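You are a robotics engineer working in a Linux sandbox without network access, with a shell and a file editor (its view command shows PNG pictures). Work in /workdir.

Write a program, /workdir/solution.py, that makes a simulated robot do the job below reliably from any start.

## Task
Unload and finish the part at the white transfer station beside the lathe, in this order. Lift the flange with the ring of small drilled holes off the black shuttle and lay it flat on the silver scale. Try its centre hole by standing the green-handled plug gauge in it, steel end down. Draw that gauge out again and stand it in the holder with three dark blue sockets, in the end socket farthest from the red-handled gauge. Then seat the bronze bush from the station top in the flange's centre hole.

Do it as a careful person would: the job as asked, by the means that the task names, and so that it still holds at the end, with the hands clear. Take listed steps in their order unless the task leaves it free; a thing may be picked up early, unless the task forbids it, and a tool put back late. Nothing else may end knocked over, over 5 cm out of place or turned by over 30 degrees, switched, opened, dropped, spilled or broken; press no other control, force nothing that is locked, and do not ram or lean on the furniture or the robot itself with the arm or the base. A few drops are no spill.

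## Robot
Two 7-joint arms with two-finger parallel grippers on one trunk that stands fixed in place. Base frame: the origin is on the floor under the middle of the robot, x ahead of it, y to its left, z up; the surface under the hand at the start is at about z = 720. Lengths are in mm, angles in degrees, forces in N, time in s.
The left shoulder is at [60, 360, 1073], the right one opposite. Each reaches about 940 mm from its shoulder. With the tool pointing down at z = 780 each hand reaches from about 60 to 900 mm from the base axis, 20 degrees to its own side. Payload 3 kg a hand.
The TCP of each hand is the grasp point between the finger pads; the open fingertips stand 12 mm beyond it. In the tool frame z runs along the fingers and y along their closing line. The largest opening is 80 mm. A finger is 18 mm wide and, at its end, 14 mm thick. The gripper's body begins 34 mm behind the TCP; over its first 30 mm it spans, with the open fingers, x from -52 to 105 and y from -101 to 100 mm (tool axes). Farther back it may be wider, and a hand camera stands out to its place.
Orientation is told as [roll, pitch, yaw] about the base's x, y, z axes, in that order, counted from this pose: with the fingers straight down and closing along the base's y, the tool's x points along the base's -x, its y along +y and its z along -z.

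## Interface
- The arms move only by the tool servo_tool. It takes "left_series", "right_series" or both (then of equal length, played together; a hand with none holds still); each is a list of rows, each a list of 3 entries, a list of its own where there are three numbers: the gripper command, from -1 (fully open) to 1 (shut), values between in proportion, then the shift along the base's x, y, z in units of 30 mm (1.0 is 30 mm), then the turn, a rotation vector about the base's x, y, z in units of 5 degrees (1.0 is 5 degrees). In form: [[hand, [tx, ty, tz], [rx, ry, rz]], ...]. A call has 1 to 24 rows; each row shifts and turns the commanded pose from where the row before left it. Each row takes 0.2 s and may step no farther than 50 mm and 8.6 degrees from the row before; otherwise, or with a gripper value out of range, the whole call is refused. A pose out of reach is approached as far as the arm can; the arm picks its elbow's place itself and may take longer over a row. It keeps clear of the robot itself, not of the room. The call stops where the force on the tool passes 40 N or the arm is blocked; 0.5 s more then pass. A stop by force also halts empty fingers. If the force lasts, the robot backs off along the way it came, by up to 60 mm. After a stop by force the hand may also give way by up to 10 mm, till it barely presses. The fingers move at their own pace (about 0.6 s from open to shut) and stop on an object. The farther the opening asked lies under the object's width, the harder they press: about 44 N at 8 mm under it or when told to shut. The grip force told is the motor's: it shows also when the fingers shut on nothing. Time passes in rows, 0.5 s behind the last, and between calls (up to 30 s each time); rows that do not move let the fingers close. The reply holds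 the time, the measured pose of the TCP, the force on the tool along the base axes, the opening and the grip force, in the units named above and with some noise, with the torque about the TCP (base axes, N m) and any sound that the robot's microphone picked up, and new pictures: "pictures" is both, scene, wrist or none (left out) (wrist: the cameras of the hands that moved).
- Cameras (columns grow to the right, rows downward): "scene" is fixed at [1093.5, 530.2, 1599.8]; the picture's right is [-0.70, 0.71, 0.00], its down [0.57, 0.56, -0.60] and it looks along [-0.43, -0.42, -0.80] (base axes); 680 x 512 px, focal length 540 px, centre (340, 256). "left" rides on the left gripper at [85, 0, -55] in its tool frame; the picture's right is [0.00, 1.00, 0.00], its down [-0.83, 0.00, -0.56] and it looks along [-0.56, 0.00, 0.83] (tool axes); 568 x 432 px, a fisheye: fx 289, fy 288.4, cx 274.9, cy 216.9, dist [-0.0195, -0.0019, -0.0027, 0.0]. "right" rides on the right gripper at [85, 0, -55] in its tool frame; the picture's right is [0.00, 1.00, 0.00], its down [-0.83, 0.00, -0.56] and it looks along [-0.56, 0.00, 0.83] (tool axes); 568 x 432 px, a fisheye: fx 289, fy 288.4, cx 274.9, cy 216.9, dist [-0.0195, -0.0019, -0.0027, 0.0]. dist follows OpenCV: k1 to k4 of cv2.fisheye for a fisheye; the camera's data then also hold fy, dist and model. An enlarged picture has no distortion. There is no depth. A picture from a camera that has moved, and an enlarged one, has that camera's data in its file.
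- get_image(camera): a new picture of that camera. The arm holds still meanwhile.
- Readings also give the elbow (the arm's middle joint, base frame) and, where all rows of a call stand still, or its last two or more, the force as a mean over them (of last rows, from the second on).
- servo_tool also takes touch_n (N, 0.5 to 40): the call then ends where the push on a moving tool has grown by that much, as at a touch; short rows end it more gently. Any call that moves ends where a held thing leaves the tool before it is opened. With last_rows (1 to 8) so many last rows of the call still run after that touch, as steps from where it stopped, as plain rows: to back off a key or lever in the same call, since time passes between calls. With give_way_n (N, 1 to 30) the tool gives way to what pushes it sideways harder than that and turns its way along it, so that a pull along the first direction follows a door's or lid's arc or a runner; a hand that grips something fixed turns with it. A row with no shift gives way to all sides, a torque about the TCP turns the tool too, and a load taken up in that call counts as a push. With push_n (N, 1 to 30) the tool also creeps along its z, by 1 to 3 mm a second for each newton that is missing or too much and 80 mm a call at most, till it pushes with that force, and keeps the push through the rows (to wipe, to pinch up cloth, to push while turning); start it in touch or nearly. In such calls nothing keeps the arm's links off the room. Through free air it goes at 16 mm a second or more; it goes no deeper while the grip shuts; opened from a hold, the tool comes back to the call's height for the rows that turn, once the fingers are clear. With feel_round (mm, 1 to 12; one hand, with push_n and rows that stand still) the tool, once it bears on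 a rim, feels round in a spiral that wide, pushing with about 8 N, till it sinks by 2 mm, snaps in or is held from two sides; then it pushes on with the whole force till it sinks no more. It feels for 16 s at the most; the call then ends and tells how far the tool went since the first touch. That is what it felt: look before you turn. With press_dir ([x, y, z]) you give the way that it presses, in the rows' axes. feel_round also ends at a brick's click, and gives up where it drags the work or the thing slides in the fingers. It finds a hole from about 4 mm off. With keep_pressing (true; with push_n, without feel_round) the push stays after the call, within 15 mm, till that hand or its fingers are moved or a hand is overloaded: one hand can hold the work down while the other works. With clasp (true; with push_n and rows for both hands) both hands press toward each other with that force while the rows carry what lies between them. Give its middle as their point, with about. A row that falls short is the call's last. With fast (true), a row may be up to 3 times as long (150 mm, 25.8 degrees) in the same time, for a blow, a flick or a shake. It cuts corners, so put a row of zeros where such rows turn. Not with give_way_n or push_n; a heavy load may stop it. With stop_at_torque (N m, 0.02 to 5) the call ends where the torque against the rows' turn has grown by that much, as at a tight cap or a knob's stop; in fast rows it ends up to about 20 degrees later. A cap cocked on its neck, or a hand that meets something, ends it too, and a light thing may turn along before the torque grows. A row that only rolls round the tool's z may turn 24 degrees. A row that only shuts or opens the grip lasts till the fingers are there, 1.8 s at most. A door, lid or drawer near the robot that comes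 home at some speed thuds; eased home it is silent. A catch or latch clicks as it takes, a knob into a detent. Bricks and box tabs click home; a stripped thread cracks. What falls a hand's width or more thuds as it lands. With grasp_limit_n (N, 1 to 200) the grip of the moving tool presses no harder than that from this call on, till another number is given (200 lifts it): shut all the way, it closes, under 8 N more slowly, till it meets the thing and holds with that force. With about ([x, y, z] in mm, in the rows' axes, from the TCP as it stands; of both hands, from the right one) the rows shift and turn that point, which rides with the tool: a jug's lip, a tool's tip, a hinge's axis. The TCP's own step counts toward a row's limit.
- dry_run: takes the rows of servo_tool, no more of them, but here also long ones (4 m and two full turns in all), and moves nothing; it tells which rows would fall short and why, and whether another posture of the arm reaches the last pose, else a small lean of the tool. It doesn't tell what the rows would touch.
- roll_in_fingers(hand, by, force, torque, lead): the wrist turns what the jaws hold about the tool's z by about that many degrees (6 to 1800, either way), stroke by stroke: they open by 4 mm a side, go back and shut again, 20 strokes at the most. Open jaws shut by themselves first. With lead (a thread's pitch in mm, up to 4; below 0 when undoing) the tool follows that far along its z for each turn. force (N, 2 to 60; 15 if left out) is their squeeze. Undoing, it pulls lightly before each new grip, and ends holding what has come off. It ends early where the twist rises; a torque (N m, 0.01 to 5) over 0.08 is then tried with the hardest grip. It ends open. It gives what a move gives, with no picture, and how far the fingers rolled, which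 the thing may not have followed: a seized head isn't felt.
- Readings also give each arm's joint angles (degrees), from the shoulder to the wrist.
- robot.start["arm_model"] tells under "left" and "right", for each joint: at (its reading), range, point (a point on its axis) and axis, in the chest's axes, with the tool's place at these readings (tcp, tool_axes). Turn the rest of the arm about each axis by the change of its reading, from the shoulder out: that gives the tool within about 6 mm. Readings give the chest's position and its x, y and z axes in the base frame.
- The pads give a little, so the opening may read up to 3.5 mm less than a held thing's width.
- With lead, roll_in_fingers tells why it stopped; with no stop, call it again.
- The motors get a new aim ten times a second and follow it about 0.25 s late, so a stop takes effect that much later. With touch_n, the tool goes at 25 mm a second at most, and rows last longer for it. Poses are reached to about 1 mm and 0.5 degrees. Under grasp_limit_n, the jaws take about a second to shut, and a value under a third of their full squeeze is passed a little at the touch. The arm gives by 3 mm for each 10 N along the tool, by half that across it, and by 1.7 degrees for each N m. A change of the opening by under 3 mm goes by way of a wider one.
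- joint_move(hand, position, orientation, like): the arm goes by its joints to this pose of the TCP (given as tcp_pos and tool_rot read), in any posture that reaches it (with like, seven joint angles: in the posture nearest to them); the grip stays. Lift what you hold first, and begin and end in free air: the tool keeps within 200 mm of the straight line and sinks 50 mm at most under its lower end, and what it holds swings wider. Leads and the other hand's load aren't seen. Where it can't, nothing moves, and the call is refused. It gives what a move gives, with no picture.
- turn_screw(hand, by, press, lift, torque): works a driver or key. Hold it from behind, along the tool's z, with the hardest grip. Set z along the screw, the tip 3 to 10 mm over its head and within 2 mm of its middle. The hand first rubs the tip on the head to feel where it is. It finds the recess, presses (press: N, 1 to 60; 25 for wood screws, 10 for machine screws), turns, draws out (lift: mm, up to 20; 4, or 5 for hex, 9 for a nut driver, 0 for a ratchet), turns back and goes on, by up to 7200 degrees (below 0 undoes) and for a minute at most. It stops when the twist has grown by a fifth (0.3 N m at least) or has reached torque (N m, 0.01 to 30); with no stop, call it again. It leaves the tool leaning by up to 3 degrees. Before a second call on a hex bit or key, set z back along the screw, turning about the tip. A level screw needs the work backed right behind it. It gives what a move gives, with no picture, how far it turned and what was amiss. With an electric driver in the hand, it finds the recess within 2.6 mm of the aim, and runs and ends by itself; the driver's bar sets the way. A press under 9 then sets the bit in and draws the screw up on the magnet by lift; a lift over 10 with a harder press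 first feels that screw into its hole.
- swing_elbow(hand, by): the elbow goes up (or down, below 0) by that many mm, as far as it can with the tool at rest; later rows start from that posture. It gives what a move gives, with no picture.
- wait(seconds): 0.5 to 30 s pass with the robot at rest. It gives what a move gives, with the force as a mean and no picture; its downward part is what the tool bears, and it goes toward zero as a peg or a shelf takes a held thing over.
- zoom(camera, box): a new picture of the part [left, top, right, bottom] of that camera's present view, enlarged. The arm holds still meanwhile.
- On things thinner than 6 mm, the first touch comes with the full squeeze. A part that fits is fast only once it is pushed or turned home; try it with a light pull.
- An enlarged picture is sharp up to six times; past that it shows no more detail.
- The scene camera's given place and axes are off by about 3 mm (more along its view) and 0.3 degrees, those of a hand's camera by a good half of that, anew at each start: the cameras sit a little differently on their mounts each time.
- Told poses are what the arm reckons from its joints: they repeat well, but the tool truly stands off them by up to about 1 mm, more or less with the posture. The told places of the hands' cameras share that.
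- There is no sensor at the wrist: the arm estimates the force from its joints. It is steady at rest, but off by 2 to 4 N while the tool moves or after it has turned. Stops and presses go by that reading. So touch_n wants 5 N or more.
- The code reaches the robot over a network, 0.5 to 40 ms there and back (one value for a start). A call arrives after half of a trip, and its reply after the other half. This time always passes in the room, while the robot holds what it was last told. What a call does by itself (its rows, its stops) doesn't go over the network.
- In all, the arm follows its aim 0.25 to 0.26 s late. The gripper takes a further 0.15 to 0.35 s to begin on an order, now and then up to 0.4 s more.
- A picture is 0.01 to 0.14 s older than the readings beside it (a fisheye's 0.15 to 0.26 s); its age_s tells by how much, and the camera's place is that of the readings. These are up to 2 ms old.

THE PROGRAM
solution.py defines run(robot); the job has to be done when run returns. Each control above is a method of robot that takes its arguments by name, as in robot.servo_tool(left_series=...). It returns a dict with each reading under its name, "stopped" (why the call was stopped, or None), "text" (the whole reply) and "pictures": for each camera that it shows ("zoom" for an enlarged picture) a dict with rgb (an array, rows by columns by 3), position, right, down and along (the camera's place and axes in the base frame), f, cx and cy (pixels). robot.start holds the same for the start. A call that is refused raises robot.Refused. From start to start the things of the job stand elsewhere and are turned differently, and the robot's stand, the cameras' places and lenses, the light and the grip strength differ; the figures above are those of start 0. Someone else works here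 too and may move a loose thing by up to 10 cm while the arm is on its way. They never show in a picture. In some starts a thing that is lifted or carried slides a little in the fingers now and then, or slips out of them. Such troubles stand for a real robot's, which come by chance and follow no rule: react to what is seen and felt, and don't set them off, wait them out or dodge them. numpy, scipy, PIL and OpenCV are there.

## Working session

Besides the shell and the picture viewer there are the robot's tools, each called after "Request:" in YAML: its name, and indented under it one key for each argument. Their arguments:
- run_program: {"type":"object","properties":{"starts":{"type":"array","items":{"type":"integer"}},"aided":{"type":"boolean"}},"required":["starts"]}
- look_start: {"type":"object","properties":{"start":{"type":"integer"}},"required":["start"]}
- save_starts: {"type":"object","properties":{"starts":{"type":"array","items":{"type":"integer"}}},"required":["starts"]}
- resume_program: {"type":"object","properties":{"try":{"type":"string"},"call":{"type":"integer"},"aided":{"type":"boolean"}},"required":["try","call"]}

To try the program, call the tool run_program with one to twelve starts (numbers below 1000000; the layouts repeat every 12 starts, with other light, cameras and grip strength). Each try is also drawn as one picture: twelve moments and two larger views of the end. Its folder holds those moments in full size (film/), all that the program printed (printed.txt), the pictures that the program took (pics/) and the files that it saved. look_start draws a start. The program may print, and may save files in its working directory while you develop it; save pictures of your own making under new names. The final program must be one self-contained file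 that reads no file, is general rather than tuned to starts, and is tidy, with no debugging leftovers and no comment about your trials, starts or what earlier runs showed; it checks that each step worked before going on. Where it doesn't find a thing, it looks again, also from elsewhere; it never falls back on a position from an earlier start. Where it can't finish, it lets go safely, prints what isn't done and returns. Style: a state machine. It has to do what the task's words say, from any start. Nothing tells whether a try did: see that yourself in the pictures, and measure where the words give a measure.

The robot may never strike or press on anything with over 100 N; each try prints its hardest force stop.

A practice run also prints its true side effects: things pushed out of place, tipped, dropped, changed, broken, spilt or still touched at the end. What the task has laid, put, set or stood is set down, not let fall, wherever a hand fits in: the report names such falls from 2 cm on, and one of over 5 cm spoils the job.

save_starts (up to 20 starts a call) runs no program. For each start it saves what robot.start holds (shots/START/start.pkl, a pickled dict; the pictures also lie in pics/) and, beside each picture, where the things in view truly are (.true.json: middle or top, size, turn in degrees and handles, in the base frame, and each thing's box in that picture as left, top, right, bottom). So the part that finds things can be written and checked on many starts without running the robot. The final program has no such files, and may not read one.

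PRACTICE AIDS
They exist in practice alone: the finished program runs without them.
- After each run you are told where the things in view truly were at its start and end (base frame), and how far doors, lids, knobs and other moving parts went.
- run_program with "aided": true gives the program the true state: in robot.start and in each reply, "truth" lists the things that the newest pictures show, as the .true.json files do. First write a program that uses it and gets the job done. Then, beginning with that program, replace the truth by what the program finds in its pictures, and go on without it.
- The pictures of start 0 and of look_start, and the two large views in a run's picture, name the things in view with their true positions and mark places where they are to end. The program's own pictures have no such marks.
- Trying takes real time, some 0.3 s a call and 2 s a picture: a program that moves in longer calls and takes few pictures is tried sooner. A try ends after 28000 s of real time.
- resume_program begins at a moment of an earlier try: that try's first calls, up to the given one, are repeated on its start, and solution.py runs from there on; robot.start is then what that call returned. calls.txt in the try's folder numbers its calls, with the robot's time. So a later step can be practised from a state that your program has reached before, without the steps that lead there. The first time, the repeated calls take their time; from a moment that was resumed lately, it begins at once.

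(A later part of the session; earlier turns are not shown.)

```bash
cd /workdir/dev; cat src/30_models.py src/50_planning.py
```

```text
# ---------------------------------------------------------------- the station and its things

# A thing's own frame has its origin in the middle of its foot, and z up.  The station's frame
# lies on its top under the middle of the shuttle, with x along the rails, away from the holder.
STATION_TOP, STATION_X, STATION_Y = 720.0, (-542.0, 223.0), (-372.0, 190.0)
SHUTTLE_PIN = 62.0
FLANGE_RADIUS, RECESS_RADIUS, HUB_RADIUS, MOUTH_RADIUS = 89.4, 55.4, 32.0, 15.9
FLANGE_TOP, BORE_MOUTH, HUB_TOP = 32.0, 26.0, 24.0
GAUGE_TOP, HANDLE_TOP, HANDLE_RADIUS = 115.0, 113.0, 9.0
PLUG_TOP, PLUG_LEAD, PLUG_RADIUS = 34.0, 0.5, 14.7
BUSH_TOP, COLLAR_EDGE, COLLAR_SEAT, SLEEVE_LEAD = 28.0, 27.0, 25.0, 0.5
COLLAR_RADIUS, SLEEVE_RADIUS, LINING_RADIUS = 17.9, 14.85, 10.4
GAUGE_LIE, BUSH_LIE = 94.0, 83.0                    # their tilts when they lie on their sides
SCALE_HALF, SCALE_TOP, TARE_KEY = (85.0, 110.0), 18.0, (56.0, -86.0)
SOCKET_PITCH, SOCKET_TOP, SOCKET_FLOOR, SOCKET_OUTER, SOCKET_INNER = 58.0, 33.0, 8.0, 27.5, 16.25

TABLE, BASE_PLATE = STATION_FLOORS = [box(STATION_X, STATION_Y, (-700, 0)), box((-438, 138), (-90, 150), (0, 8.5))]
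STATION_SOLIDS = [
    box((-430, 118), (-68, -52), (0, 22)),          # rails
    box((-430, 118), (22, 38), (0, 22)),
    box((-61, 61), (-78, 80), (0, 40)),             # shuttle, its disc and its pin
    drum(42, (0, 44), y=-15),
    drum(14, (0, SHUTTLE_PIN), y=-15),
    box((-410, 88), (80, 128), (0, 62)),            # drive cylinder, carriage, cable chain, hose
    box((-30, 30), (55, 128), (0, 68)),
    box((-260, 90), (148, 182), (0, 22)),
    box((-405, -255), (128, 215), (20, 50), 30),
    box((-336, -298), (-282, -247), (0, 198)),      # post, with its bar and orange plate
    box((-495, -336), (-255, -246), (166, 190)),
    box((-507, -437), (-247, -242), (32, 188)),
    box((128, 170), (-335, -278), (0, 95)),         # valve block on its post, and slanted cylinder
    box((106, 195), (-335, -230), (95, 222)),
    box((135, 185), (-230, -150), (70, 185)),
    box((135, 185), (-150, -72), (50, 125)),
    box((135, 185), (-112, -72), (0, 50)),
]
FLANGE_RIM = drum(FLANGE_RADIUS, (HUB_TOP, FLANGE_TOP))
KEEP_OUT = [
    box((-545, -485), (105, 200), (0, 30)),         # the corner where a loose socket is kept
    box((-1900, -1190), (-540, -20), (-720, 1500)),  # the cabinet behind the robot
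]

# A shape gives its outline for an eye, the solids that hide parts of that outline, the colour
# channels that show it best, and how far (mm) a true edge may lie off the outline.
Shape = namedtuple("Shape", "outline core channels slack")

GREY = np.array([[0.33], [0.33], [0.33]])
GREEN = np.array([[-0.9, 0.2], [1.2, 0.2], [-0.3, 0.2]])
RED = np.array([[0.9, 0.2], [-0.45, 0.2], [-0.45, 0.2]])
BRONZE = np.array([[0.6, 0.15], [0.4, 0.15], [-1.0, 0.15]])
BLUE = np.array([[-0.7, 0.33], [0.0, 0.33], [1.2, 0.33]])


def rectangle(xs, ys, z, shade=0, count=20):
    return polygon([(xs[i], ys[j], z) for i, j in ((0, 0), (1, 0), (1, 1), (0, 1))], shade, count)


def near_arc(radius, z, eye):
    outline = ring(radius, z)
    return outline[facing(outline, eye)]


def station_outline(eye):
    return np.vstack([
        rectangle(STATION_X, STATION_Y, 0),
        edge((-438, 150, 6), (-438, -90, 6), -1, 24), edge((-438, -90, 6), (-90, -90, 6), -1, 30),
        *(edge((-425, y, 24), (-110, y, 24), shade, 14)
          for y, shade in ((-68, 1), (-52, -1), (22, 1), (38, -1))),
        *(edge((x, -244, 40), (x, -244, 180), 0, 12) for x in (-508, -436))])


def flange_outline(eye):
    return np.vstack([ring(FLANGE_RADIUS, FLANGE_TOP - 0.5), near_arc(FLANGE_RADIUS, HUB_TOP, eye),
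                      ring(RECESS_RADIUS, FLANGE_TOP, -1, 72), ring(MOUTH_RADIUS, BORE_MOUTH, 0, 24)])


def gauge_outline(eye):
    corners = HANDLE_RADIUS * heading(60.0 * np.arange(6))
    lit = facing(polygon(corners, count=1), eye)
    lines = [edge(corners[k] + UP * PLUG_TOP, corners[k] + UP * HANDLE_TOP, -1 if lit[k] else 1, 20)
             for k in range(6) if lit[k] != lit[k - 1]]
    cap = polygon(corners + UP * HANDLE_TOP, count=5)
    return np.vstack([*lines, cap[facing(cap, eye) != (eye[2] > GAUGE_TOP)],
                      ring(PLUG_RADIUS, PLUG_TOP, 0, 36), near_arc(PLUG_RADIUS, PLUG_LEAD, eye),
                      flanks(PLUG_RADIUS, (PLUG_LEAD, PLUG_TOP), eye, 5)])


def bush_outline(eye):
    from_side = abs(unit(eye - UP * BUSH_TOP)[2]) < 0.5
    if eye[2] > BUSH_TOP / 2:
        rim = ring(COLLAR_RADIUS, COLLAR_EDGE)
        chamfer_shows = dot(np.cross(rim[:, 3:6], UP) + UP, eye - rim[:, :3]) > 0
        rings = [rim[chamfer_shows], ring(COLLAR_RADIUS - 1, BUSH_TOP)[from_side | ~chamfer_shows],
                 ring(LINING_RADIUS, BUSH_TOP, 0, 36), near_arc(SLEEVE_RADIUS, SLEEVE_LEAD, eye)]
    else:
        rings = [ring(COLLAR_RADIUS, COLLAR_SEAT), ring(LINING_RADIUS, 0.0, 0, 36), ring(SLEEVE_RADIUS, SLEEVE_LEAD)]
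    return np.vstack([*rings, flanks(SLEEVE_RADIUS, (SLEEVE_LEAD, COLLAR_SEAT), eye, 20 if from_side else 8)])


def scale_outline(eye):
    sides = rectangle(*np.outer(SCALE_HALF, (-1, 1)), SCALE_TOP, count=24)
    return np.vstack([sides[np.any(np.abs(sides[:, :2]) < np.subtract(SCALE_HALF, 14.0), axis=1)],
                      rectangle((-30, 30), (-97, -73), SCALE_TOP, count=6), ring(9, SCALE_TOP, -1, 28, *TARE_KEY)])


def holder_outline(eye):
    return np.vstack([ring(radius, SOCKET_TOP, shade, 32, x) for x in SOCKET_PITCH * np.arange(-1, 2)
                      for radius, shade in ((SOCKET_OUTER, 0), (SOCKET_INNER, -1))])


def finger_outline(eye):
    return np.vstack([line for side in (-1, 1) for line in (
        edge((9, side * 48.8, -5), (9, side * 48.8, 9), -side, 14),
        edge((-8, side * 47.3, -6.2), (8, side * 47.3, -6.2), -side, 10),
        edge((9, side * 44, 9.8), (9, side * 52, 9.8), 0, 8))])


STATION = Shape(station_outline, [], GREY, 2.5)
OPEN_FINGERS = Shape(finger_outline, [], GREY, 0.3)

# A model has a shape, the solids that it fills and a hull of points on which it can come to rest;
# maybe also a paint that shows at its spots.
Model = namedtuple("Model", "shape solids hull paint spots", defaults=(None, None))


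def hoops(*sections):
    return np.vstack([ring(radius, z, count=12)[:, :3] for radius, z in sections])


def gauge_model(channels, paint):
    core = [drum(7.2, (PLUG_TOP, HANDLE_TOP - 1)), drum(PLUG_RADIUS - 1, (2, PLUG_TOP - 1))]
    solids = [drum(HANDLE_RADIUS, (0, GAUGE_TOP)), drum(PLUG_RADIUS, (0, PLUG_TOP))]
    hull = hoops((PLUG_RADIUS, 0), (PLUG_RADIUS, PLUG_TOP), *((8, z) for z in (55, 70, 85, 100, 113)))
    spots = edge(UP * 45, UP * 105)[:, :3]
    return Model(Shape(gauge_outline, core, channels, 0.7), solids, hull, paint, spots)


FLANGE, SCALE, HOLDER, RED_GAUGE, GAUGE, BUSH = "flange", "scale", "holder", "red gauge", "green gauge", "bush"
CARRIED = (FLANGE, GAUGE, BUSH)
MODELS = {
    FLANGE: Model(Shape(flange_outline, [], GREY, 0.8),
                  [drum(FLANGE_RADIUS, (HUB_TOP - 2, BORE_MOUTH)), drum(HUB_RADIUS, (0, HUB_TOP))],
                  hoops((HUB_RADIUS, 0), (FLANGE_RADIUS, HUB_TOP), (FLANGE_RADIUS, FLANGE_TOP))),
    SCALE: Model(Shape(scale_outline, [], np.c_[GREY, GREEN[:, 0]], 1.8),
                 [box(*np.outer(SCALE_HALF, (-1, 1)), (0, SCALE_TOP), 15)],
                 lattice(np.linspace(-70, 70, 6), np.linspace(-95, 95, 8))),
    RED_GAUGE: gauge_model(RED, Paint(0, 13, 0.35)),
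    GAUGE: gauge_model(GREEN, Paint(138, 28, 0.3)),
    HOLDER: Model(Shape(holder_outline, [], BLUE, 0.8),
                  [box((-86, 86), (-28, 28), (0, SOCKET_TOP), 28), box((-90, 90), (-35, 35), (0, SOCKET_FLOOR))],
                  lattice(np.linspace(-80, 80, 8), (-25, 0, 25)), Paint(220, 30, 0.12),
                  np.vstack([ring(22, SOCKET_TOP, 0, 12, x) for x in SOCKET_PITCH * np.arange(-1, 2)])[:, :3]),
    BUSH: Model(Shape(bush_outline, [drum(17.3, (25.5, 26.5)), drum(14.0, (1.5, 27))], BRONZE, 0.5),
                [drum(COLLAR_RADIUS, (0, BUSH_TOP))],
                hoops((SLEEVE_RADIUS, 0), (COLLAR_RADIUS, COLLAR_SEAT), (COLLAR_RADIUS, BUSH_TOP)),
                Paint(36, 12, 0.25), hoops((13, 3), (13, 15), (14, COLLAR_EDGE))),
}


# ---------------------------------------------------------------- the arms' build, and planning

UPPER_ARM, FOREARM, FOREARM_DROOP, WRIST_OFFSET, WRIST_LENGTH = 326.6, 392.8, 12.1, 88.0, 207.0
FULL_OPENING, FINGERTIP = 80.0, 12.0
NARROW_ROOM, LEAST_ROOM, ROUTE_ROOM, AMPLE_ROOM = 1.0, 6.0, 18.0, 60.0

# The gripper body and its corners, the box and camera on it, and the last link;
# then that link's beak and cable, which are mirrored on the right arm.
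HAND_BALLS = np.vstack([
    balls(22, [0], np.linspace(-82, 82, 9), [-54, -80]), balls(10, [-9, 9], [-93, 93], [-42]),
    balls(18, [-36], [-8, 8], [-48, -68]), balls(24, [90], [-4, 4], [-59]),
    balls(13, [65], [0], [-80]), balls(13, [47], [0], [-92]),
    balls(36, [0], [0], [-92]), balls(50, [0], [0], [-135, -170, -207, -240])])
LEFT_WRIST_BALLS = np.vstack([balls(34, [-12, 12], [60], [-128]), balls(16, [0], [-88, -62], [-112])])
# The forearm, from the wrist to the elbow: how far inward, how far back, and the radius.
FOREARM_BALLS = np.array([[-5, 0, 61], [35, 0, 63], [72, 0, 67], [65, 70, 58], [45, 140, 58],
                          [10, 210, 60], [0, 300, 70], [0, FOREARM, 100]])
NO_LOAD = np.zeros((0, 4))

Posture = namedtuple("Posture", "wrist elbow hinge slack")


def finger_balls(opening):
    """The fingers: the corners of their tips, their pads and their roots."""
    parts = ((3, [-6.5, 6.5], 3, [9.3]), (3, [-6.5, 6.5], 11, [9.3]),
             (8, [-3, 3], 7, [4, -4]), (12, [0], 16, [-15, -27]))
    return np.vstack([balls(radius, xs, [side * (opening / 2 + y)], zs)
                      for radius, xs, y, zs in parts for side in (-1, 1)])


def hand_solids(opening):
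    """What hides a hand camera's view: the gripper's body and its fingers."""
    return [box((-28, 28), (-105, 105), (-100, -34))] + [
        box((-10, 10), side * (opening / 2 + np.array(ys)), zs)
        for side in (-1, 1) for ys, zs in (((0.5, 16), (-8, FINGERTIP)), ((7, 30), (-35, -6)))]


class Build:
    """An arm's geometry, with the elbow over the line from the shoulder to the wrist."""

    def __init__(self, shoulder, side):
        self.shoulder, self.side = shoulder, side
        self.column = drum(95, (0, shoulder[2] + 70), *shoulder[:2])
        self.balls = np.vstack([HAND_BALLS, LEFT_WRIST_BALLS * [1, side, 1, 1]])
        self.forearm, self.elbow_way = FOREARM_BALLS, UP

    def easy_yaw(self, points):
        """The yaw that has the last joint in the middle of its range."""
        return bearing(points[..., :3] - self.shoulder) - 45.0 * self.side

    def poses(self, tools):
        """Poses for tool frames, each yaw counted the way round that the last joint can take."""
        poses = pose_of(tools)
        easy = self.easy_yaw(poses)
        poses[..., 5] = easy + wrap(poses[..., 5] - easy)
        return poses

    def posture(self, poses):
        """Where the joints are, and how far (mm or degrees) the arm is from a limit."""
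        tools = frame_of(poses)
        axis = axis_of(tools)
        root = origin_of(tools) - WRIST_LENGTH * axis
        forearm = unit((root - self.shoulder) * [1, 1, 0]) - 0.5 * UP
        for _ in range(4):
            outward = unit(forearm - dot(forearm, axis)[..., None] * axis)
            wrist = root - WRIST_OFFSET * outward
            span = np.linalg.norm(wrist - self.shoulder, axis=-1, keepdims=True)
            ahead = (wrist - self.shoulder) / span
            above = unit(self.elbow_way - dot(self.elbow_way, ahead)[..., None] * ahead)
            rise = np.arccos(np.clip((FOREARM ** 2 + span ** 2 - UPPER_ARM ** 2) / (2 * FOREARM * span), -1, 1))
            droop = rise + np.radians(FOREARM_DROOP)
            forearm = ahead * np.cos(droop) - above * np.sin(droop)
        elbow = wrist - FOREARM * (ahead * np.cos(rise) - above * np.sin(rise))
        hinge = np.cross(outward, axis)
        bend = np.degrees(np.arccos(dot(forearm, axis).clip(-1, 1)))
        back = -tools[..., :3, 0]
        twist = np.degrees(np.arctan2(dot(back, hinge), dot(back, outward))) + 45.0 * self.side
        roughly = poses[..., 5] - self.easy_yaw(poses)
        twist = roughly + wrap(twist - roughly)
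        forearm_roll = np.degrees(np.arccos(dot(hinge, np.cross(above, ahead)).clip(-1, 1)))
        slack = np.min([UPPER_ARM + FOREARM - span[..., 0], apart(wrist, self.shoulder) - 190.0,
                        bend - 10.0, (bend + 70.0).clip(max=140) - forearm_roll, 2 * (158.0 - np.abs(twist))], axis=0)
        return Posture(wrist, elbow, -self.side * hinge, slack)

    def solids(self, pose):
        """The arm in rough, as it stands in the way of the other arm or of the scene camera."""
        wrist, elbow, hinge, _ = self.posture(pose)
        hand = [box((-32, 32), (-105, 105), (-125, -34)), box((-52, 112), (-20, 20), (-100, -36)),
                box((-10, 10), (-68, 68), (-34, FINGERTIP)), drum(70, (-280, -100))]
        return placed(hand, frame_of(pose)) + [
            rod(wrist - 15 * hinge, wrist + 80 * hinge, 60), rod(wrist + 30 * hinge, elbow, 80),
            rod(elbow, self.shoulder, 100), self.column]


class Planner:
    """Measures the room that an arm, with what it holds, has among solids, and finds it ways.

    A planner for taking or setting down lets the fingers and the load come right down on things.
    """

    def __init__(self, build, solids, opening, load=NO_LOAD, down=False):
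        self.build = build
        self.solids = [*solids, build.column]
        parts = [build.balls, finger_balls(opening), load, build.forearm]
        self.balls = np.vstack(parts[:-1])
        self.radii = np.concatenate([part[:, -1] for part in parts])
        self.leeway = down * np.repeat([0, LEAST_ROOM - 0.5, LEAST_ROOM + 4, 0], [len(part) for part in parts])

    def room(self, poses):
        wrist, elbow, hinge, slack = self.build.posture(poses)
        room = np.minimum(slack, AMPLE_ROOM)
        live = np.flatnonzero(room > -AMPLE_ROOM / 4)
        back = unit(elbow - wrist)
        links = [wrist + aside * hinge + behind * back for aside, behind, _ in FOREARM_BALLS]
        centres = np.concatenate([carry_points(frame_of(poses)[live], self.balls[:, :3]),
                                  np.stack(links, axis=1)[live]], axis=1)
        centres[..., 2] += self.leeway
        lows, highs = (centres - self.radii[:, None]).min(axis=1), (centres + self.radii[:, None]).max(axis=1)
        for solid in self.solids:
            middle, extent = origin_of(solid.frame), np.abs(solid.frame[:3, :3]) @ solid.half
            gap = np.maximum(lows - middle - extent, middle - extent - highs).max(axis=1)
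            near = gap < room[live].clip(0)
            gaps = solid.distance(centres[near]) - self.radii
            gaps += 5 * (self.leeway > 0) * (gaps - LEAST_ROOM).clip(0)
            room[live[near]] = np.minimum(room[live[near]], gaps.min(axis=1))
        return room

    @staticmethod
    def length(a, b):
        return np.linalg.norm((b - a) * [1, 1, 1, 3, 3, 1.8], axis=-1)

    def line(self, a, b):
        return np.linspace(a, b, 2 + int(self.length(a, b) / 8))

    def paced(self, a, b):
        """A pose for each row from a to b: close together at the ends and where room is tight."""
        poses = self.line(a, b)
        from_ends = np.minimum(self.length(a, poses), self.length(b, poses))
        pace = np.clip(np.minimum(0.5 * self.room(poses), 8 + 0.5 * from_ends), 9, 30)
        rows = np.maximum(self.length(poses[0], poses[1]) / pace[1:], np.abs(poses[1] - poses[0])[3:].sum() / 7.5)
        clock = np.r_[0, np.cumsum(rows + 1e-6)]
        shares = np.interp(np.linspace(0, clock[-1], int(clock[-1]) + 2), clock, np.linspace(0, 1, len(poses)))
        return a + np.r_[shares[1:], 1][:, None] * (b - a)

    def levelled(self, pose, table):
        """A pose with the hand upright and a straight way to it: near, low and over the table if that can be."""
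        spans, bearings, rises, turns = combinations(
            (1, 20, 40, 60, 85, 115, 150), range(0, 360, 24), (0, 12, 25, 50, 90, 140), (0, -20, 20)).T
        points = pose[:3] + spans[:, None] * heading(bearings) + np.outer(rises, UP)
        poses = np.c_[points, 0 * turns, 0 * turns, pose[5] + turns]
        overhang = table.distance(points * [1, 1, 0] + UP * (STATION_TOP - 20))
        costs = spans + 2 * rises + np.abs(turns) + 2 * overhang + 2 * tightness(self.room(poses))
        wanted = min(self.room(pose[None])[0] - 2, LEAST_ROOM + 2)
        choices = poses[np.argsort(costs)[:min(300, np.isfinite(costs).sum())]]
        return next((choice for choice in choices if self.room(self.line(pose, choice)).min() >= wanted), pose)

    def level_route(self, start, goal, table):
        """Corners of a free way, with the hand upright for as much of it as can be."""
        far = self.length(start, goal) > 60
        middle = far and self.route(self.levelled(start, table), self.levelled(goal, table))
        return [start, *middle, goal] if middle else self.route(start, goal)

    def route(self, start, goal):
        """Corners of a free way: straight, else over the top, else round by random trees."""
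        ends = self.room(np.array([start, goal]))

        def free(*corners):
            poses = np.vstack([self.line(a, b) for a, b in zip(corners, corners[1:])])
            wanted = np.minimum(ends[0] - 2 + 0.08 * self.length(start, poses),
                                ends[1] - 2 + 0.08 * self.length(goal, poses))
            return np.all(self.room(poses) >= wanted.clip(max=ROUTE_ROOM))

        if free(start, goal):
            return [start, goal]
        for level in max(start[2], goal[2]) + np.arange(0, 260, 20):
            over_start, over_goal = raised(start, level - start[2]), raised(goal, level - goal[2])
            for bends in ([], [np.r_[over_goal[:3], start[3:]]], [np.r_[over_start[:3], goal[3:]]]):
                corners = [start, over_start, *bends, over_goal, goal]
                if free(*corners):
                    return self.shortened(corners, free)
        corners = self.explore(start, goal, free)
        return corners and self.shortened(corners, free)

    def explore(self, start, goal, free):
        random = np.random.default_rng(0)
        trees = [[[start]], [[goal]]]
        upright = np.abs([start[3:5], goal[3:5]]).max() < 1
        for attempt in range(2000):
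            tilt = 0 if upright and attempt < 1000 else 10
            aim = start + random.uniform(0, 1, 6) * (goal - start)
            aim = raised(aim, 60) + random.normal(0, [90, 90, 70, 0.6 * tilt, tilt, 30])
            reached = []
            for tree in trees if attempt % 2 else trees[::-1]:
                branch = tree[np.argmin(self.length(np.array([way[-1] for way in tree]), aim))]
                for pose in np.linspace(branch[-1], aim, 2 + int(self.length(branch[-1], aim) / 40))[1:]:
                    if not free(branch[-1], pose):
                        break
                    branch = branch + [pose]
                    tree.append(branch)
                aim = branch[-1]
                reached.append(branch)
            if np.allclose(reached[0][-1], reached[1][-1]):
                corners = reached[0] + reached[1][::-1]
                return corners if attempt % 2 else corners[::-1]
        return None

    @staticmethod
    def shortened(corners, free):
        kept = [0]
        while kept[-1] < len(corners) - 1:
            here = kept[-1]
            kept.append(next(k for k in range(len(corners) - 1, here, -1)
                             if k == here + 1 or free(corners[here], corners[k])))
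        return [corners[k] for k in kept]
```

```bash
cd /workdir/dev; cat src/80_job.py
```

```text
# ---------------------------------------------------------------- the job

SETBACKS_ALLOWED = 30
SAG_ROOM = 12.0
# Slips of a held thing: how far it has swung about the fingers' closing line, slid aside and sagged.
SLIGHT_SLIPS = combinations(range(-6, 7, 3), [0], (-1.2, 0, 1.2))
SMALL_SLIPS = np.vstack([combinations(range(-24, 25, 8), [0], range(-7, 29, 7)),
                         combinations((-10, 0, 10), (-12, -6, 6, 12), (-5, 0, 5))])
LARGE_SLIPS = combinations(range(-96, 97, 12), (-8, 0, 8), range(-10, 21, 10))
# A finger or a plug that has missed the bore is tried at these shifts along the camera's view.
RETRY_SHIFTS = (0.0, 0.8, -0.8, 0.0, 1.6, -1.6)
LOOKOUT_HEIGHT = STATION_TOP + 255.0
LOOKOUTS = np.array([[-400, -120, 0], [-400, 80, 0], [-100, 40, 0], [-60, -240, 0], [-400, -330, 0]])


def slipped(place, tool, slips):
    across = tool[:3, 1]
    return [turned_about(origin_of(tool), turn(swing * across)) @ frame(aside * np.cross(across, UP) - sag * UP) @ place
            for swing, aside, sag in slips]


class Cell:
    """The robot at the station: it looks, and moves its arms clear of what it has seen."""

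    def __init__(self, robot):
        self.robot = robot
        self.arms = [Arm(robot, name) for name in ("left", "right")]
        self.eyes = {arm: Camera(robot, arm.name, arm) for arm in self.arms}
        self.scene = Camera(robot, "scene")
        self.bench = Bench()
        self.held = self.hold = None

    def other(self, arm):
        return self.arms[arm is self.arms[0]]

    def nearer_arm(self, point):
        return min(self.arms, key=lambda arm: apart(arm.shoulder, point))

    def held_place(self):
        return self.arm.tool @ np.linalg.inv(self.hold)

    @property
    def cradling(self):
        return by_sleeve(self.held, self.hold) and slant(-axis_of(self.hold)) < 40

    def check_grip(self):
        if self.held:
            least, most = HANDLING[self.held].widths
            if not least < self.arm.width < most:
                thing, self.held = self.held, None
                self.bench.forget(thing, middle_of(thing, self.held_place()))
                raise Setback(f"the {thing} is not in the fingers")

    # Moving.

    def planner(self, arm):
        other = self.other(arm)
        load = load_of(self.held, self.hold) if self.held and arm is self.arm else NO_LOAD
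        if self.held == GAUGE:
            load = np.vstack([load, load + [0, 0, SAG_ROOM, 0]])
        solids = self.bench.obstacles(self.held) + other.solids(other.pose)
        return Planner(arm, solids, max(arm.width, arm.opening), load)

    def went(self, stop):
        """Check that a move has run to its end, and that what was held still is."""
        if stop and self.held:
            self.arm.play([self.arm.aim] * 2)
        self.check_grip()
        if stop:
            raise Setback(f"the arm did not get through ({stop})")

    def travel(self, arm, goal, short=0.0):
        """Go to a pose by a free way, slowly where there is little room; maybe stop short of it."""
        planner = self.planner(arm)
        if self.cradling and arm is self.arm:
            corners = planner.level_route(arm.aim, goal, TABLE.within(self.bench.station))
        else:
            corners = planner.route(arm.aim, goal)
        if corners is None:
            raise NoWay(f"the {arm.name} arm finds no free way")
        poses = np.vstack([planner.paced(a, b) for a, b in zip(corners, corners[1:])])
        poses = poses[:np.argmax(apart(poses, goal) < short) + 1] if short else poses
        # An elbow that stands over the shoulder soon strays aside, and the arm would twist itself up.
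        stride = 6 if apart(arm.posture(poses).elbow, arm.shoulder).min() < 120 else MOST_ROWS
        for part in np.array_split([*poses, poses[-1]], len(poses) // stride + 1):
            self.went(arm.play(part))
            arm.raise_elbow()
        if np.abs(arm.pose - arm.aim).max() > 3:
            arm.aim = arm.pose

    def withdraw(self, enough=ROUTE_ROOM):
        """Go straight up till the hand and what it holds have enough room, or as far as that helps."""
        poses = shifted(self.arm.aim, np.outer(np.arange(0, 70, 5), UP))
        best = self.planner(self.arm).room(poses).clip(max=enough).argmax()
        if best:
            self.went(self.arm.slide(poses[best], pace=4))

    def park(self, arm):
        pose = np.r_[arm.shoulder + 520 * heading(20.0 * arm.side) + 10 * UP, 0, 0, 0]
        if np.abs(arm.aim - pose).max() > 10:
            self.travel(arm, pose)

    def engage(self, arm):
        """Make this the working arm, with the other out of its way."""
        self.park(self.other(arm))
        self.arm = arm

    # Looking.

    def take(self, camera):
        blockers = [solid for arm in self.arms for solid in
                    (placed(hand_solids(arm.width), arm.tool) if arm is camera.arm else arm.solids(arm.pose))]
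        return camera.take(blockers)

    def behind_load(self, view):
        if not self.held:
            return view
        view = copy.copy(view)
        view.blockers = view.blockers + placed(MODELS[self.held].solids, self.held_place())
        return view

    def glance(self, camera=None):
        """Take a view, with the working hand's camera if no other is named, and learn from it."""
        view = self.take(camera or self.eyes[self.arm])
        if self.held and not camera:
            self.measure_hold(view)
        self.bench.review(self.behind_load(view), [name for name in MODELS if name != self.held])
        return view

    def close_up(self, view, name, places):
        if name == FLANGE:
            return view
        return self.eyes[self.arm].enlarge(view, np.vstack([outline_points(name, place) for place in places]))

    def measure_hold(self, view):
        """See how the thing sits in the fingers: it may have slid, or swung about their closing line."""
        self.went(self.arm.play([self.arm.aim]))
        bench, name, place, tool = self.bench, self.held, self.held_place(), self.arm.tool
        views = [self.close_up(view, name, [place])]
        fit = unless_outdone(bench.track(views, name, place, 4, SETTLED),
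                             bench.track(views, name, place, 8, LOOSE), 0.12 if name == FLANGE else 0.05)
        for enough, slips in (SURE_SCORE, SMALL_SLIPS), (SURE_SCORE - 0.1, LARGE_SLIPS):
            if fit.score > enough:
                break
            guesses = slipped(place, tool, slips)
            views = [self.close_up(view, name, guesses)]
            rough = best_fit(bench.measure(views, name, guess, 5, PINCHED) for guess in guesses
                             if bench.exposure(view, name, guess) > 0.3)
            fit = unless_outdone(fit, bench.track(views, name, rough.frame, 4, LOOSE), 0.1)
        if name != FLANGE and KEEP_SCORE < fit.score < 0.9:
            # The outline may have caught on a neighbouring edge.
            guesses = slipped(fit.frame, tool, SLIGHT_SLIPS)
            fit = unless_outdone(fit, best_fit(bench.measure(views, name, guess, 1, LOOSE) for guess in guesses), 0.03)
        if fit.score > FIND_SCORE:
            self.hold = np.linalg.inv(untwisted(fit.frame, place)) @ tool

    def inspect(self, name, view):
        """Measure a thing that is close to the working hand."""
        place = self.bench.places[name]
        detail = self.close_up(view, name, [place])
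        fit = self.bench.examine(self.behind_load(detail), name, place)
        if fit.score < KEEP_SCORE:
            self.bench.missing.add(name)
            raise Setback(f"the {name} is not where it was seen")
        self.bench.note(name, fit.frame, detail.grain(origin_of(place)))
        return self.bench.places[name]

    def look_over(self, point, yaw=None):
        """Look down on a point from above all that stands on the station."""
        yaw = self.arm.aim[5] if yaw is None else yaw
        backs, yaws = combinations([0, 70, 140, 210], yaw + np.arange(-270, 271, 15)).T
        spots = np.r_[point[:2], LOOKOUT_HEIGHT] - backs[:, None] * heading(yaws)
        poses = np.c_[spots, 0 * yaws, 0 * yaws, yaws]
        costs = 3 * tightness(self.planner(self.arm).room(poses)) + 0.4 * backs + 0.3 * np.abs(yaws - yaw)
        if costs.min() < np.inf:
            self.travel(self.arm, poses[costs.argmin()])
        return self.glance()

    def search(self, names):
        """Look for those of the things that are missing: where they were, then all over the station."""
        def lost():
            return [name for name in names if name in self.bench.missing and name != self.held]

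        if lost():
            self.glance(self.scene)
        points = [self.bench.last_seen[name] for name in lost() if name in self.bench.last_seen]
        points += list(carry_points(self.bench.station, LOOKOUTS))
        for point in points:
            if lost():
                self.engage(self.arm if self.held else self.nearer_arm(point))
                self.look_over(point)
            if lost():
                self.glance(self.scene)
        if lost() and not self.held:
            self.park(self.arm)
            view = self.glance(self.scene)
            for point in points:
                self.bench.review(self.scene.enlarge(view, point + ring(230, 50)[:, :3]), lost())
        if lost():
            raise Setback(f"not found: {', '.join(lost())}")


class Job(Cell):
    """The state machine.  Each state is a method that returns the next state."""

    def __init__(self, robot):
        super().__init__(robot)
        self.steps = list(STEPS)
        self.setbacks = Counter()
        self.failed_poses = []
        self.misses = 0
        self.surveyed = self.centred = False
        self.way = self.rest = None

    def run(self):
        state = self.survey
        while state:
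            try:
                state = state()
            except (Setback, self.robot.Refused) as setback:
                print(f"Setback while going to {self.step.words}: {setback}.")
                state = self.retry(self.recover)

    def retry(self, state):
        self.setbacks[self.step] += 1
        return state if self.setbacks[self.step] <= SETBACKS_ALLOWED else self.give_up

    @property
    def step(self):
        return self.steps[0] if self.steps else STEPS[-1]

    @property
    def options(self):
        return Options(self.bench, self.step, [self.arm, self.other(self.arm)], self.failed_poses)

    @property
    def depth(self):
        return self.step.depth if self.way.support else 0.0

    @property
    def retry_shift(self):
        return RETRY_SHIFTS[self.misses % len(RETRY_SHIFTS)]

    def find_things(self):
        self.search([self.step.thing, self.step.support] + [RED_GAUGE] * (self.step is STOW_GAUGE))

    def in_hand(self):
        return [Way(0.0, self.arm, self.arm.aim, self.hold)]

    def best_way(self):
        self.find_things()
        if self.held:
            return self.options.best_way(self.in_hand(), DEAD_END)
        return self.options.way_from(self.bench.places[self.step.thing])

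    def choose_way(self):
        way = self.best_way()
        if way.cost == np.inf:
            self.bench.missing.update([self.step.thing, self.step.support])
            raise Setback(f"no hand can take the {self.step.thing} there")
        self.way = way
        self.engage(way.arm)

    def travel_over(self, pose, height, short=0.0):
        """Go to a height over a pose; if there is no way to it, another pose is preferred next time."""
        try:
            self.travel(self.arm, raised(pose, height), short)
        except NoWay:
            self.failed_poses.append(pose)
            raise

    def is_done(self, step):
        place = self.bench.places[step.thing]
        miss = origin_of(np.linalg.inv(seat_of(step, self.bench.places)) @ place)
        on_seat = scale_margin(miss) > -14 if step is LAY_FLANGE else np.hypot(*miss[:2]) < 7
        return on_seat and abs(miss[2]) < 5 and slant(axis_of(place)) < (5 if step is LAY_FLANGE else 10)

    def sight_home(self):
        """Look at what is held and at its resting place; give the pose that brings them together."""
        view = self.glance()
        if self.depth:
            self.inspect(self.way.support, view)
            self.rest = frame(origin_of(seat_of(self.step, self.bench.places)), self.rest[:3, :3])
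        home = self.arm.poses(self.rest @ self.hold)
        if Planner.length(home, self.way.put) > 20:
            raise Setback(f"the {self.held} has slid, or its resting place has moved")
        hold = final_hold(self.held, self.hold)
        self.check_room(self.arm.poses(self.rest @ hold)[None], hold, self.way.support)
        return home

    def check_room(self, poses, hold=None, support=None):
        if self.options.planner(self.arm.as_it_stands(), hold, support).room(poses).min() < 0:
            self.failed_poses.append(poses[-1])
            raise Setback(f"there is too little room at the {support or self.step.thing}")

    def check_straddle(self, gap):
        """The open fingers barely span the flange: one may land beside the bore, or tip the flange by its rim."""
        place = self.bench.places[FLANGE]
        if gap < 3:
            fit = self.bench.track([self.take(self.eyes[self.arm])], FLANGE, place, 8, LOOSE)
            if fit.score > KEEP_SCORE and slant(axis_of(np.linalg.inv(place) @ fit.frame)) < 6:
                self.misses = 0
                return
        side = np.sign(origin_of(self.way.hold)[1])
        inner_tip = origin_of(self.way.hold @ frame([0, -side * FULL_OPENING / 2, FINGERTIP - gap]))
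        beside_bore = abs(inner_tip[2] - BORE_MOUTH) < 3.5
        self.arm.trim += side * (-0.8 if beside_bore else 0.8)
        self.misses += 1
        raise Setback("a finger landed on the flange")

    # The states.

    def survey(self):
        """Find the station and the things on it."""
        views = [self.take(camera) for camera in (self.scene, *self.eyes.values())]
        for arm, yaw in itertools.product(self.arms, (-20, 15, -55)):
            if self.bench.find_station(views):
                break
            self.engage(arm)
            self.travel(arm, np.r_[arm.shoulder + 520 * heading(yaw * arm.side) + 30 * UP, 0, 0, yaw * arm.side])
            views = [self.take(camera) for camera in (self.scene, self.eyes[arm])]
        if self.bench.station is None:
            print("The station was not found.")
            return self.give_up
        middle = carry_points(self.bench.station, np.array([[-260.0, -100.0, 0.0]]))[0]
        self.engage(self.nearer_arm(middle))
        overview = self.look_over(middle, bearing(self.bench.station[:3, 0]) - 90 * self.arm.side)
        fit = self.bench.fit_station([overview, *views[1:]], self.bench.station, STANDING, 48, 24)
        if fit.score > KEEP_SCORE:
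            self.bench.station = fit.frame
        self.scene.correct(self.bench.station, self.bench.fit_station(views[:1], self.bench.station, SHIFTED, 24, 24))
        for view in views[::-1]:
            self.bench.review(view, [name for name in MODELS if name in self.bench.missing])
        self.surveyed = True
        return self.locate

    def locate(self):
        """See where the step's things are now, and choose a hand and a hold."""
        way = self.best_way()
        point = self.bench.last_seen[self.step.thing]
        if way.cost == np.inf or self.setbacks[self.step]:
            self.engage(way.arm or self.nearer_arm(point))
            self.look_over(point, self.arm.aim[5] + 60 * (self.setbacks[self.step] % 3 - 1))
        elif apart(way.arm.pose, way.pick) > 60:
            self.engage(way.arm)
            self.look_over(point, way.pick[5])
        if self.step.support == FLANGE and not self.is_done(LAY_FLANGE):
            self.steps.insert(0, LAY_FLANGE)
            return self.retry(self.verify)
        if self.step.thing != FLANGE and self.is_done(self.step):
            return self.verify
        self.choose_way()
        return self.approach

    def approach(self):
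        """Bring the open fingers over the thing, and measure it from there."""
        thing, arm, way = self.step.thing, self.arm, self.way
        expected = self.bench.places[thing]
        arm.opening = HANDLING[thing].opening
        self.travel_over(way.pick, HOVER)
        seen = untwisted(self.inspect(thing, self.glance()), expected)
        if self.is_done(self.step) and thing != FLANGE:
            return self.verify
        pose = arm.poses(seen @ np.linalg.inv(expected) @ frame_of(way.pick))
        if has_fallen(thing, expected):
            pose[3:5] = way.pick[3:5]
        if Planner.length(pose, way.pick) > 25 or axis_of(seen) @ axis_of(expected) < 0.95:
            raise Setback(f"the {thing} is not where it was seen")
        self.check_room(np.linspace(arm.aim, pose, 8))
        self.way = way._replace(pick=pose)
        return self.grip

    def grip(self):
        """Lower the fingers round the thing and shut them."""
        thing, arm, pose = self.step.thing, self.arm, self.way.pick
        place = self.bench.places[thing]
        way_in = 25 * UP
        if thing == FLANGE:
            way_in = -30 * axis_of(frame_of(pose))
            pose = shifted(pose, frame_of(pose)[:3, :2] @ [self.retry_shift, arm.trim])
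        self.failed_poses.append(pose)
        self.went(arm.slide(shifted(pose, 1.5 * way_in)))
        self.went(arm.settle(shifted(pose, way_in)))
        arrived = arm.feel(pose, within=4)
        if thing == FLANGE:
            self.check_straddle(np.linalg.norm(arm.pose[:3] - pose[:3]))
        if not arrived:
            raise Setback(f"the fingers met something before they were round the {thing}")
        arm.set_fingers(0.0, HANDLING[thing].squeeze)
        self.held, self.hold = thing, self.way.hold
        self.check_grip()
        self.failed_poses.pop()
        hanging = thing == GAUGE and slant(axis_of(self.held_place())) < 5
        return self.swing_up if hanging and has_fallen(thing, place) else self.lift

    def swing_up(self):
        """Raise the handle of a fallen gauge in a light grip, so that it swings upright on its plug."""
        arm, place = self.arm, self.bench.places[GAUGE]
        hinge = unit(np.cross(axis_of(place), UP))
        pivot = origin_of(place) - PLUG_RADIUS * np.cross(hinge, axis_of(place))
        spoke = arm.pose[:3] - 4 * UP - pivot
        arc = turn(np.outer(np.linspace(0, slant(axis_of(place)), 36), hinge)) @ spoke - spoke
        paths = [shifted(arm.aim, arc * [share, share, 1.03]) for share in (0.9, 0.5, 0.0)]
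        planner = self.options.planner(arm)
        arm.set_fingers(0.0, LIGHT_GRIP)
        self.went(arm.play(max(paths, key=lambda path: min(planner.room(path[4:]).min(), 10))))
        arm.set_fingers(0.0)
        return self.lift

    def lift(self):
        """Lift the thing clear, and see how it is held."""
        self.went(self.arm.slide(raised(self.arm.aim, LOW_LIFT if self.held == BUSH else LIFT), pace=4))
        self.bench.forget(self.held, self.arm.pose[:3])
        self.glance()
        return self.carry

    def carry(self):
        """Bring the thing over its resting place, with a look ahead on the way."""
        for short in (150.0, 0.0):
            self.choose_way()
            self.withdraw(LEAST_ROOM)
            self.travel_over(self.way.put, self.depth + LOW_LIFT if self.held == BUSH else LIFT, short)
            if short:
                self.glance(self.scene)
                self.glance()
        self.rest = frame_of(self.way.put) @ np.linalg.inv(self.hold)
        return self.shift_grip if self.depth and by_sleeve(self.held, self.hold) else self.align

    def shift_grip(self):
        """Stand the bush beside the bore, and take it by the collar, which leaves its sleeve free."""
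        self.sight_home()
        arm, ledge = self.arm, self.rest @ LEDGE
        pose = arm.poses(ledge @ self.hold)
        self.went(arm.settle(raised(pose, 8)))
        stands = arm.feel(raised(pose, -3), within=7)
        self.went(None if stands else "the bush met something")
        arm.set_fingers(2 * COLLAR_RADIUS + 8)
        self.held = None
        self.bench.note(BUSH, ledge)
        self.went(arm.slide(arm.poses(ledge @ final_hold(BUSH, self.hold)), pace=4))
        arm.set_fingers(0.0)
        self.held, self.hold = BUSH, np.linalg.inv(ledge) @ arm.tool
        self.way = self.way._replace(put=arm.poses(self.rest @ self.hold))
        self.went(arm.slide(raised(arm.aim, 6), pace=3))
        return self.align

    def align(self):
        """Line the thing up just over its resting place, by sight."""
        arm, way = self.arm, self.way
        for _ in range(4):
            goal = raised(self.sight_home(), self.depth + 6)
            miss = np.linalg.norm(goal[:3] - arm.pose[:3])
            self.went(arm.settle(goal))
            if miss < 2.5 or not self.depth:
                break
        return self.check_scale if way.support == SCALE else self.enter if way.side else self.lower

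    def check_scale(self):
        """Make sure that the scale is still under the flange; else go back to where it can be seen."""
        place = self.bench.places[SCALE]
        views = [self.behind_load(self.take(camera)) for camera in (self.eyes[self.arm], self.scene)]
        fit = self.bench.track(views, SCALE, place)
        there = fit.score > FIND_SCORE and apart(origin_of(fit.frame), origin_of(place)) < 8
        if not there and self.setbacks[self.step] < 4:
            self.bench.missing.add(SCALE)
            self.went(self.arm.slide(raised(self.way.put, LIFT)))
            self.travel(self.arm, self.way.pick)
            raise Setback("the scale is not where it was seen")
        return self.lower

    def enter(self):
        """Dip the edge of the tilted thing into the bore, and right it against the bore's wall."""
        arm = self.arm
        mouth = self.rest @ frame([self.retry_shift, 0, self.depth])
        stages = np.vstack([np.linspace(a, b, 9) for a, b in zip(ENTRY_PATH, ENTRY_PATH[1:])])
        poses = [arm.poses(mouth @ entry(self.way.side, *stage) @ self.hold) for stage in stages]
        arm.set_fingers(0.0, FULL_GRIP)
        self.went(arm.settle(poses[0]))
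        self.went(arm.play(poses))
        if arm.pose[2] > arm.aim[2] + 2.2:
            self.misses += 1
            raise Setback(f"the {self.held} stands on the edge of the bore")
        self.misses = 0
        return self.lower

    def lower(self):
        """Lower the thing until it bears on its support, or is well inside it."""
        arm = self.arm
        home = arm.poses(self.rest @ self.hold)
        margin = max(self.depth - 9, 6)
        # With the bush, the fingertips meet the flange before it is home.
        arm.feel(raised(arm.aim, home[2] - 8 - arm.aim[2]), within=8 + (margin if self.held == BUSH else 6),
                 forces=(10, 14, 19))
        self.check_grip()
        if arm.pose[2] > home[2] + margin:
            self.failed_poses.append(self.way.put)
            raise Setback(f"the {self.held} does not go down")
        if self.way.side:
            dragged = frame((origin_of(self.held_place()) - origin_of(self.rest)) * [1, 1, 0])
            self.rest = dragged @ self.rest
            self.bench.note(FLANGE, dragged @ self.bench.places[FLANGE])
        return self.release

    def release(self):
        """Let go, and draw the fingers clear."""
        arm, thing = self.arm, self.held
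        if self.depth:
            self.went(arm.slide(raised(arm.aim, 1.5)))
        arm.set_fingers(HANDLING[thing].opening)
        self.held = None
        self.bench.note(thing, self.rest if slant(axis_of(self.rest)) > 40 else frame(origin_of(self.rest)))
        if thing == BUSH and self.way.support:
            return self.press_home
        self.went(arm.slide(raised(arm.aim, HOVER), pace=5))
        if self.way.support:
            return self.verify
        self.glance()
        return self.retry(self.locate)

    def press_home(self):
        """Push the bush down with the fingertips until its collar bears."""
        arm = self.arm
        self.went(arm.slide(raised(arm.aim, 20), pace=5))
        arm.set_fingers(12.0)
        tip = carry_points(arm.tool, FINGERTIP * UP[None])[0]
        self.went(arm.slide(shifted(arm.aim, (origin_of(self.rest) - tip) * [1, 1, 0])))
        arm.feel(raised(arm.aim, origin_of(self.rest)[2] + BUSH_TOP - 6 - tip[2]), within=8, forces=(14, 20))
        self.went(arm.slide(raised(arm.aim, HOVER - 10)))
        arm.set_fingers(FULL_OPENING)
        return self.verify

    def verify(self):
        """Check that the thing rests by itself where it should."""
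        step = self.step
        self.robot.wait(seconds=1.5)
        if step is LAY_FLANGE:
            self.bench.missing.add(SCALE)
            self.inspect(FLANGE, self.look_over(self.bench.last_seen[FLANGE]))
        else:
            view = self.glance()
            self.inspect(step.thing, view)
            self.inspect(step.support, view)
        self.find_things()
        if not self.is_done(step):
            raise Setback(f"the {step.thing} does not rest where it should")
        if step is LAY_FLANGE and not self.centred and self.can_centre():
            self.centred = True
            return self.locate
        print(f"Done: {step.words}.")
        del self.steps[:1]
        return self.locate if self.steps else self.finish

    def can_centre(self):
        """Whether a new hold would bring the flange clearly nearer to the middle of the scale."""
        way = self.options.direct(self.options.picks(self.bench.places[FLANGE]))
        if way.cost == np.inf:
            return False
        scale, flange = (origin_of(self.bench.places[name]) for name in (SCALE, FLANGE))
        return apart(origin_of(frame_of(way.put) @ np.linalg.inv(way.hold)), scale) < apart(flange, scale) - 20

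    def recover(self):
        """Get clear, and take the step up again."""
        if not self.held:
            self.arm.set_fingers(max(self.arm.opening, HANDLING[self.step.thing].opening))
        self.withdraw()
        return self.carry if self.held else self.locate if self.surveyed else self.survey

    def finish(self):
        """Get clear, and see that all is still as it was left."""
        self.look_over(self.bench.last_seen[FLANGE])
        self.park(self.arm)
        self.glance(self.scene)
        self.steps = [step for step in (STOW_GAUGE, SEAT_BUSH) if not self.is_done(step)]
        if self.steps:
            raise Setback(f"the {self.step.thing} seems to have been moved")
        print("The job is done.")

    def give_up(self):
        """Set down what is held, get clear, and tell what is left."""
        arm, troubles = self.arm, (Setback, self.robot.Refused)
        if self.held:
            with contextlib.suppress(*troubles):
                self.withdraw()
                way = self.options.stopover(self.in_hand(), 0.0)
                if way.cost < np.inf:
                    self.travel(arm, raised(way.put, HOVER))
            with contextlib.suppress(*troubles):
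                arm.feel(raised(arm.aim, STATION_TOP - arm.aim[2]), within=0)
        with contextlib.suppress(*troubles):
            self.held = None
            arm.set_fingers(max(arm.opening, HANDLING[self.step.thing].opening))
            arm.slide(raised(arm.aim, HOVER), pace=5)
            self.park(arm)
        print("Not done: " + "; ".join(step.words for step in self.steps) + ".")


def run(robot):
    Job(robot).run()
```

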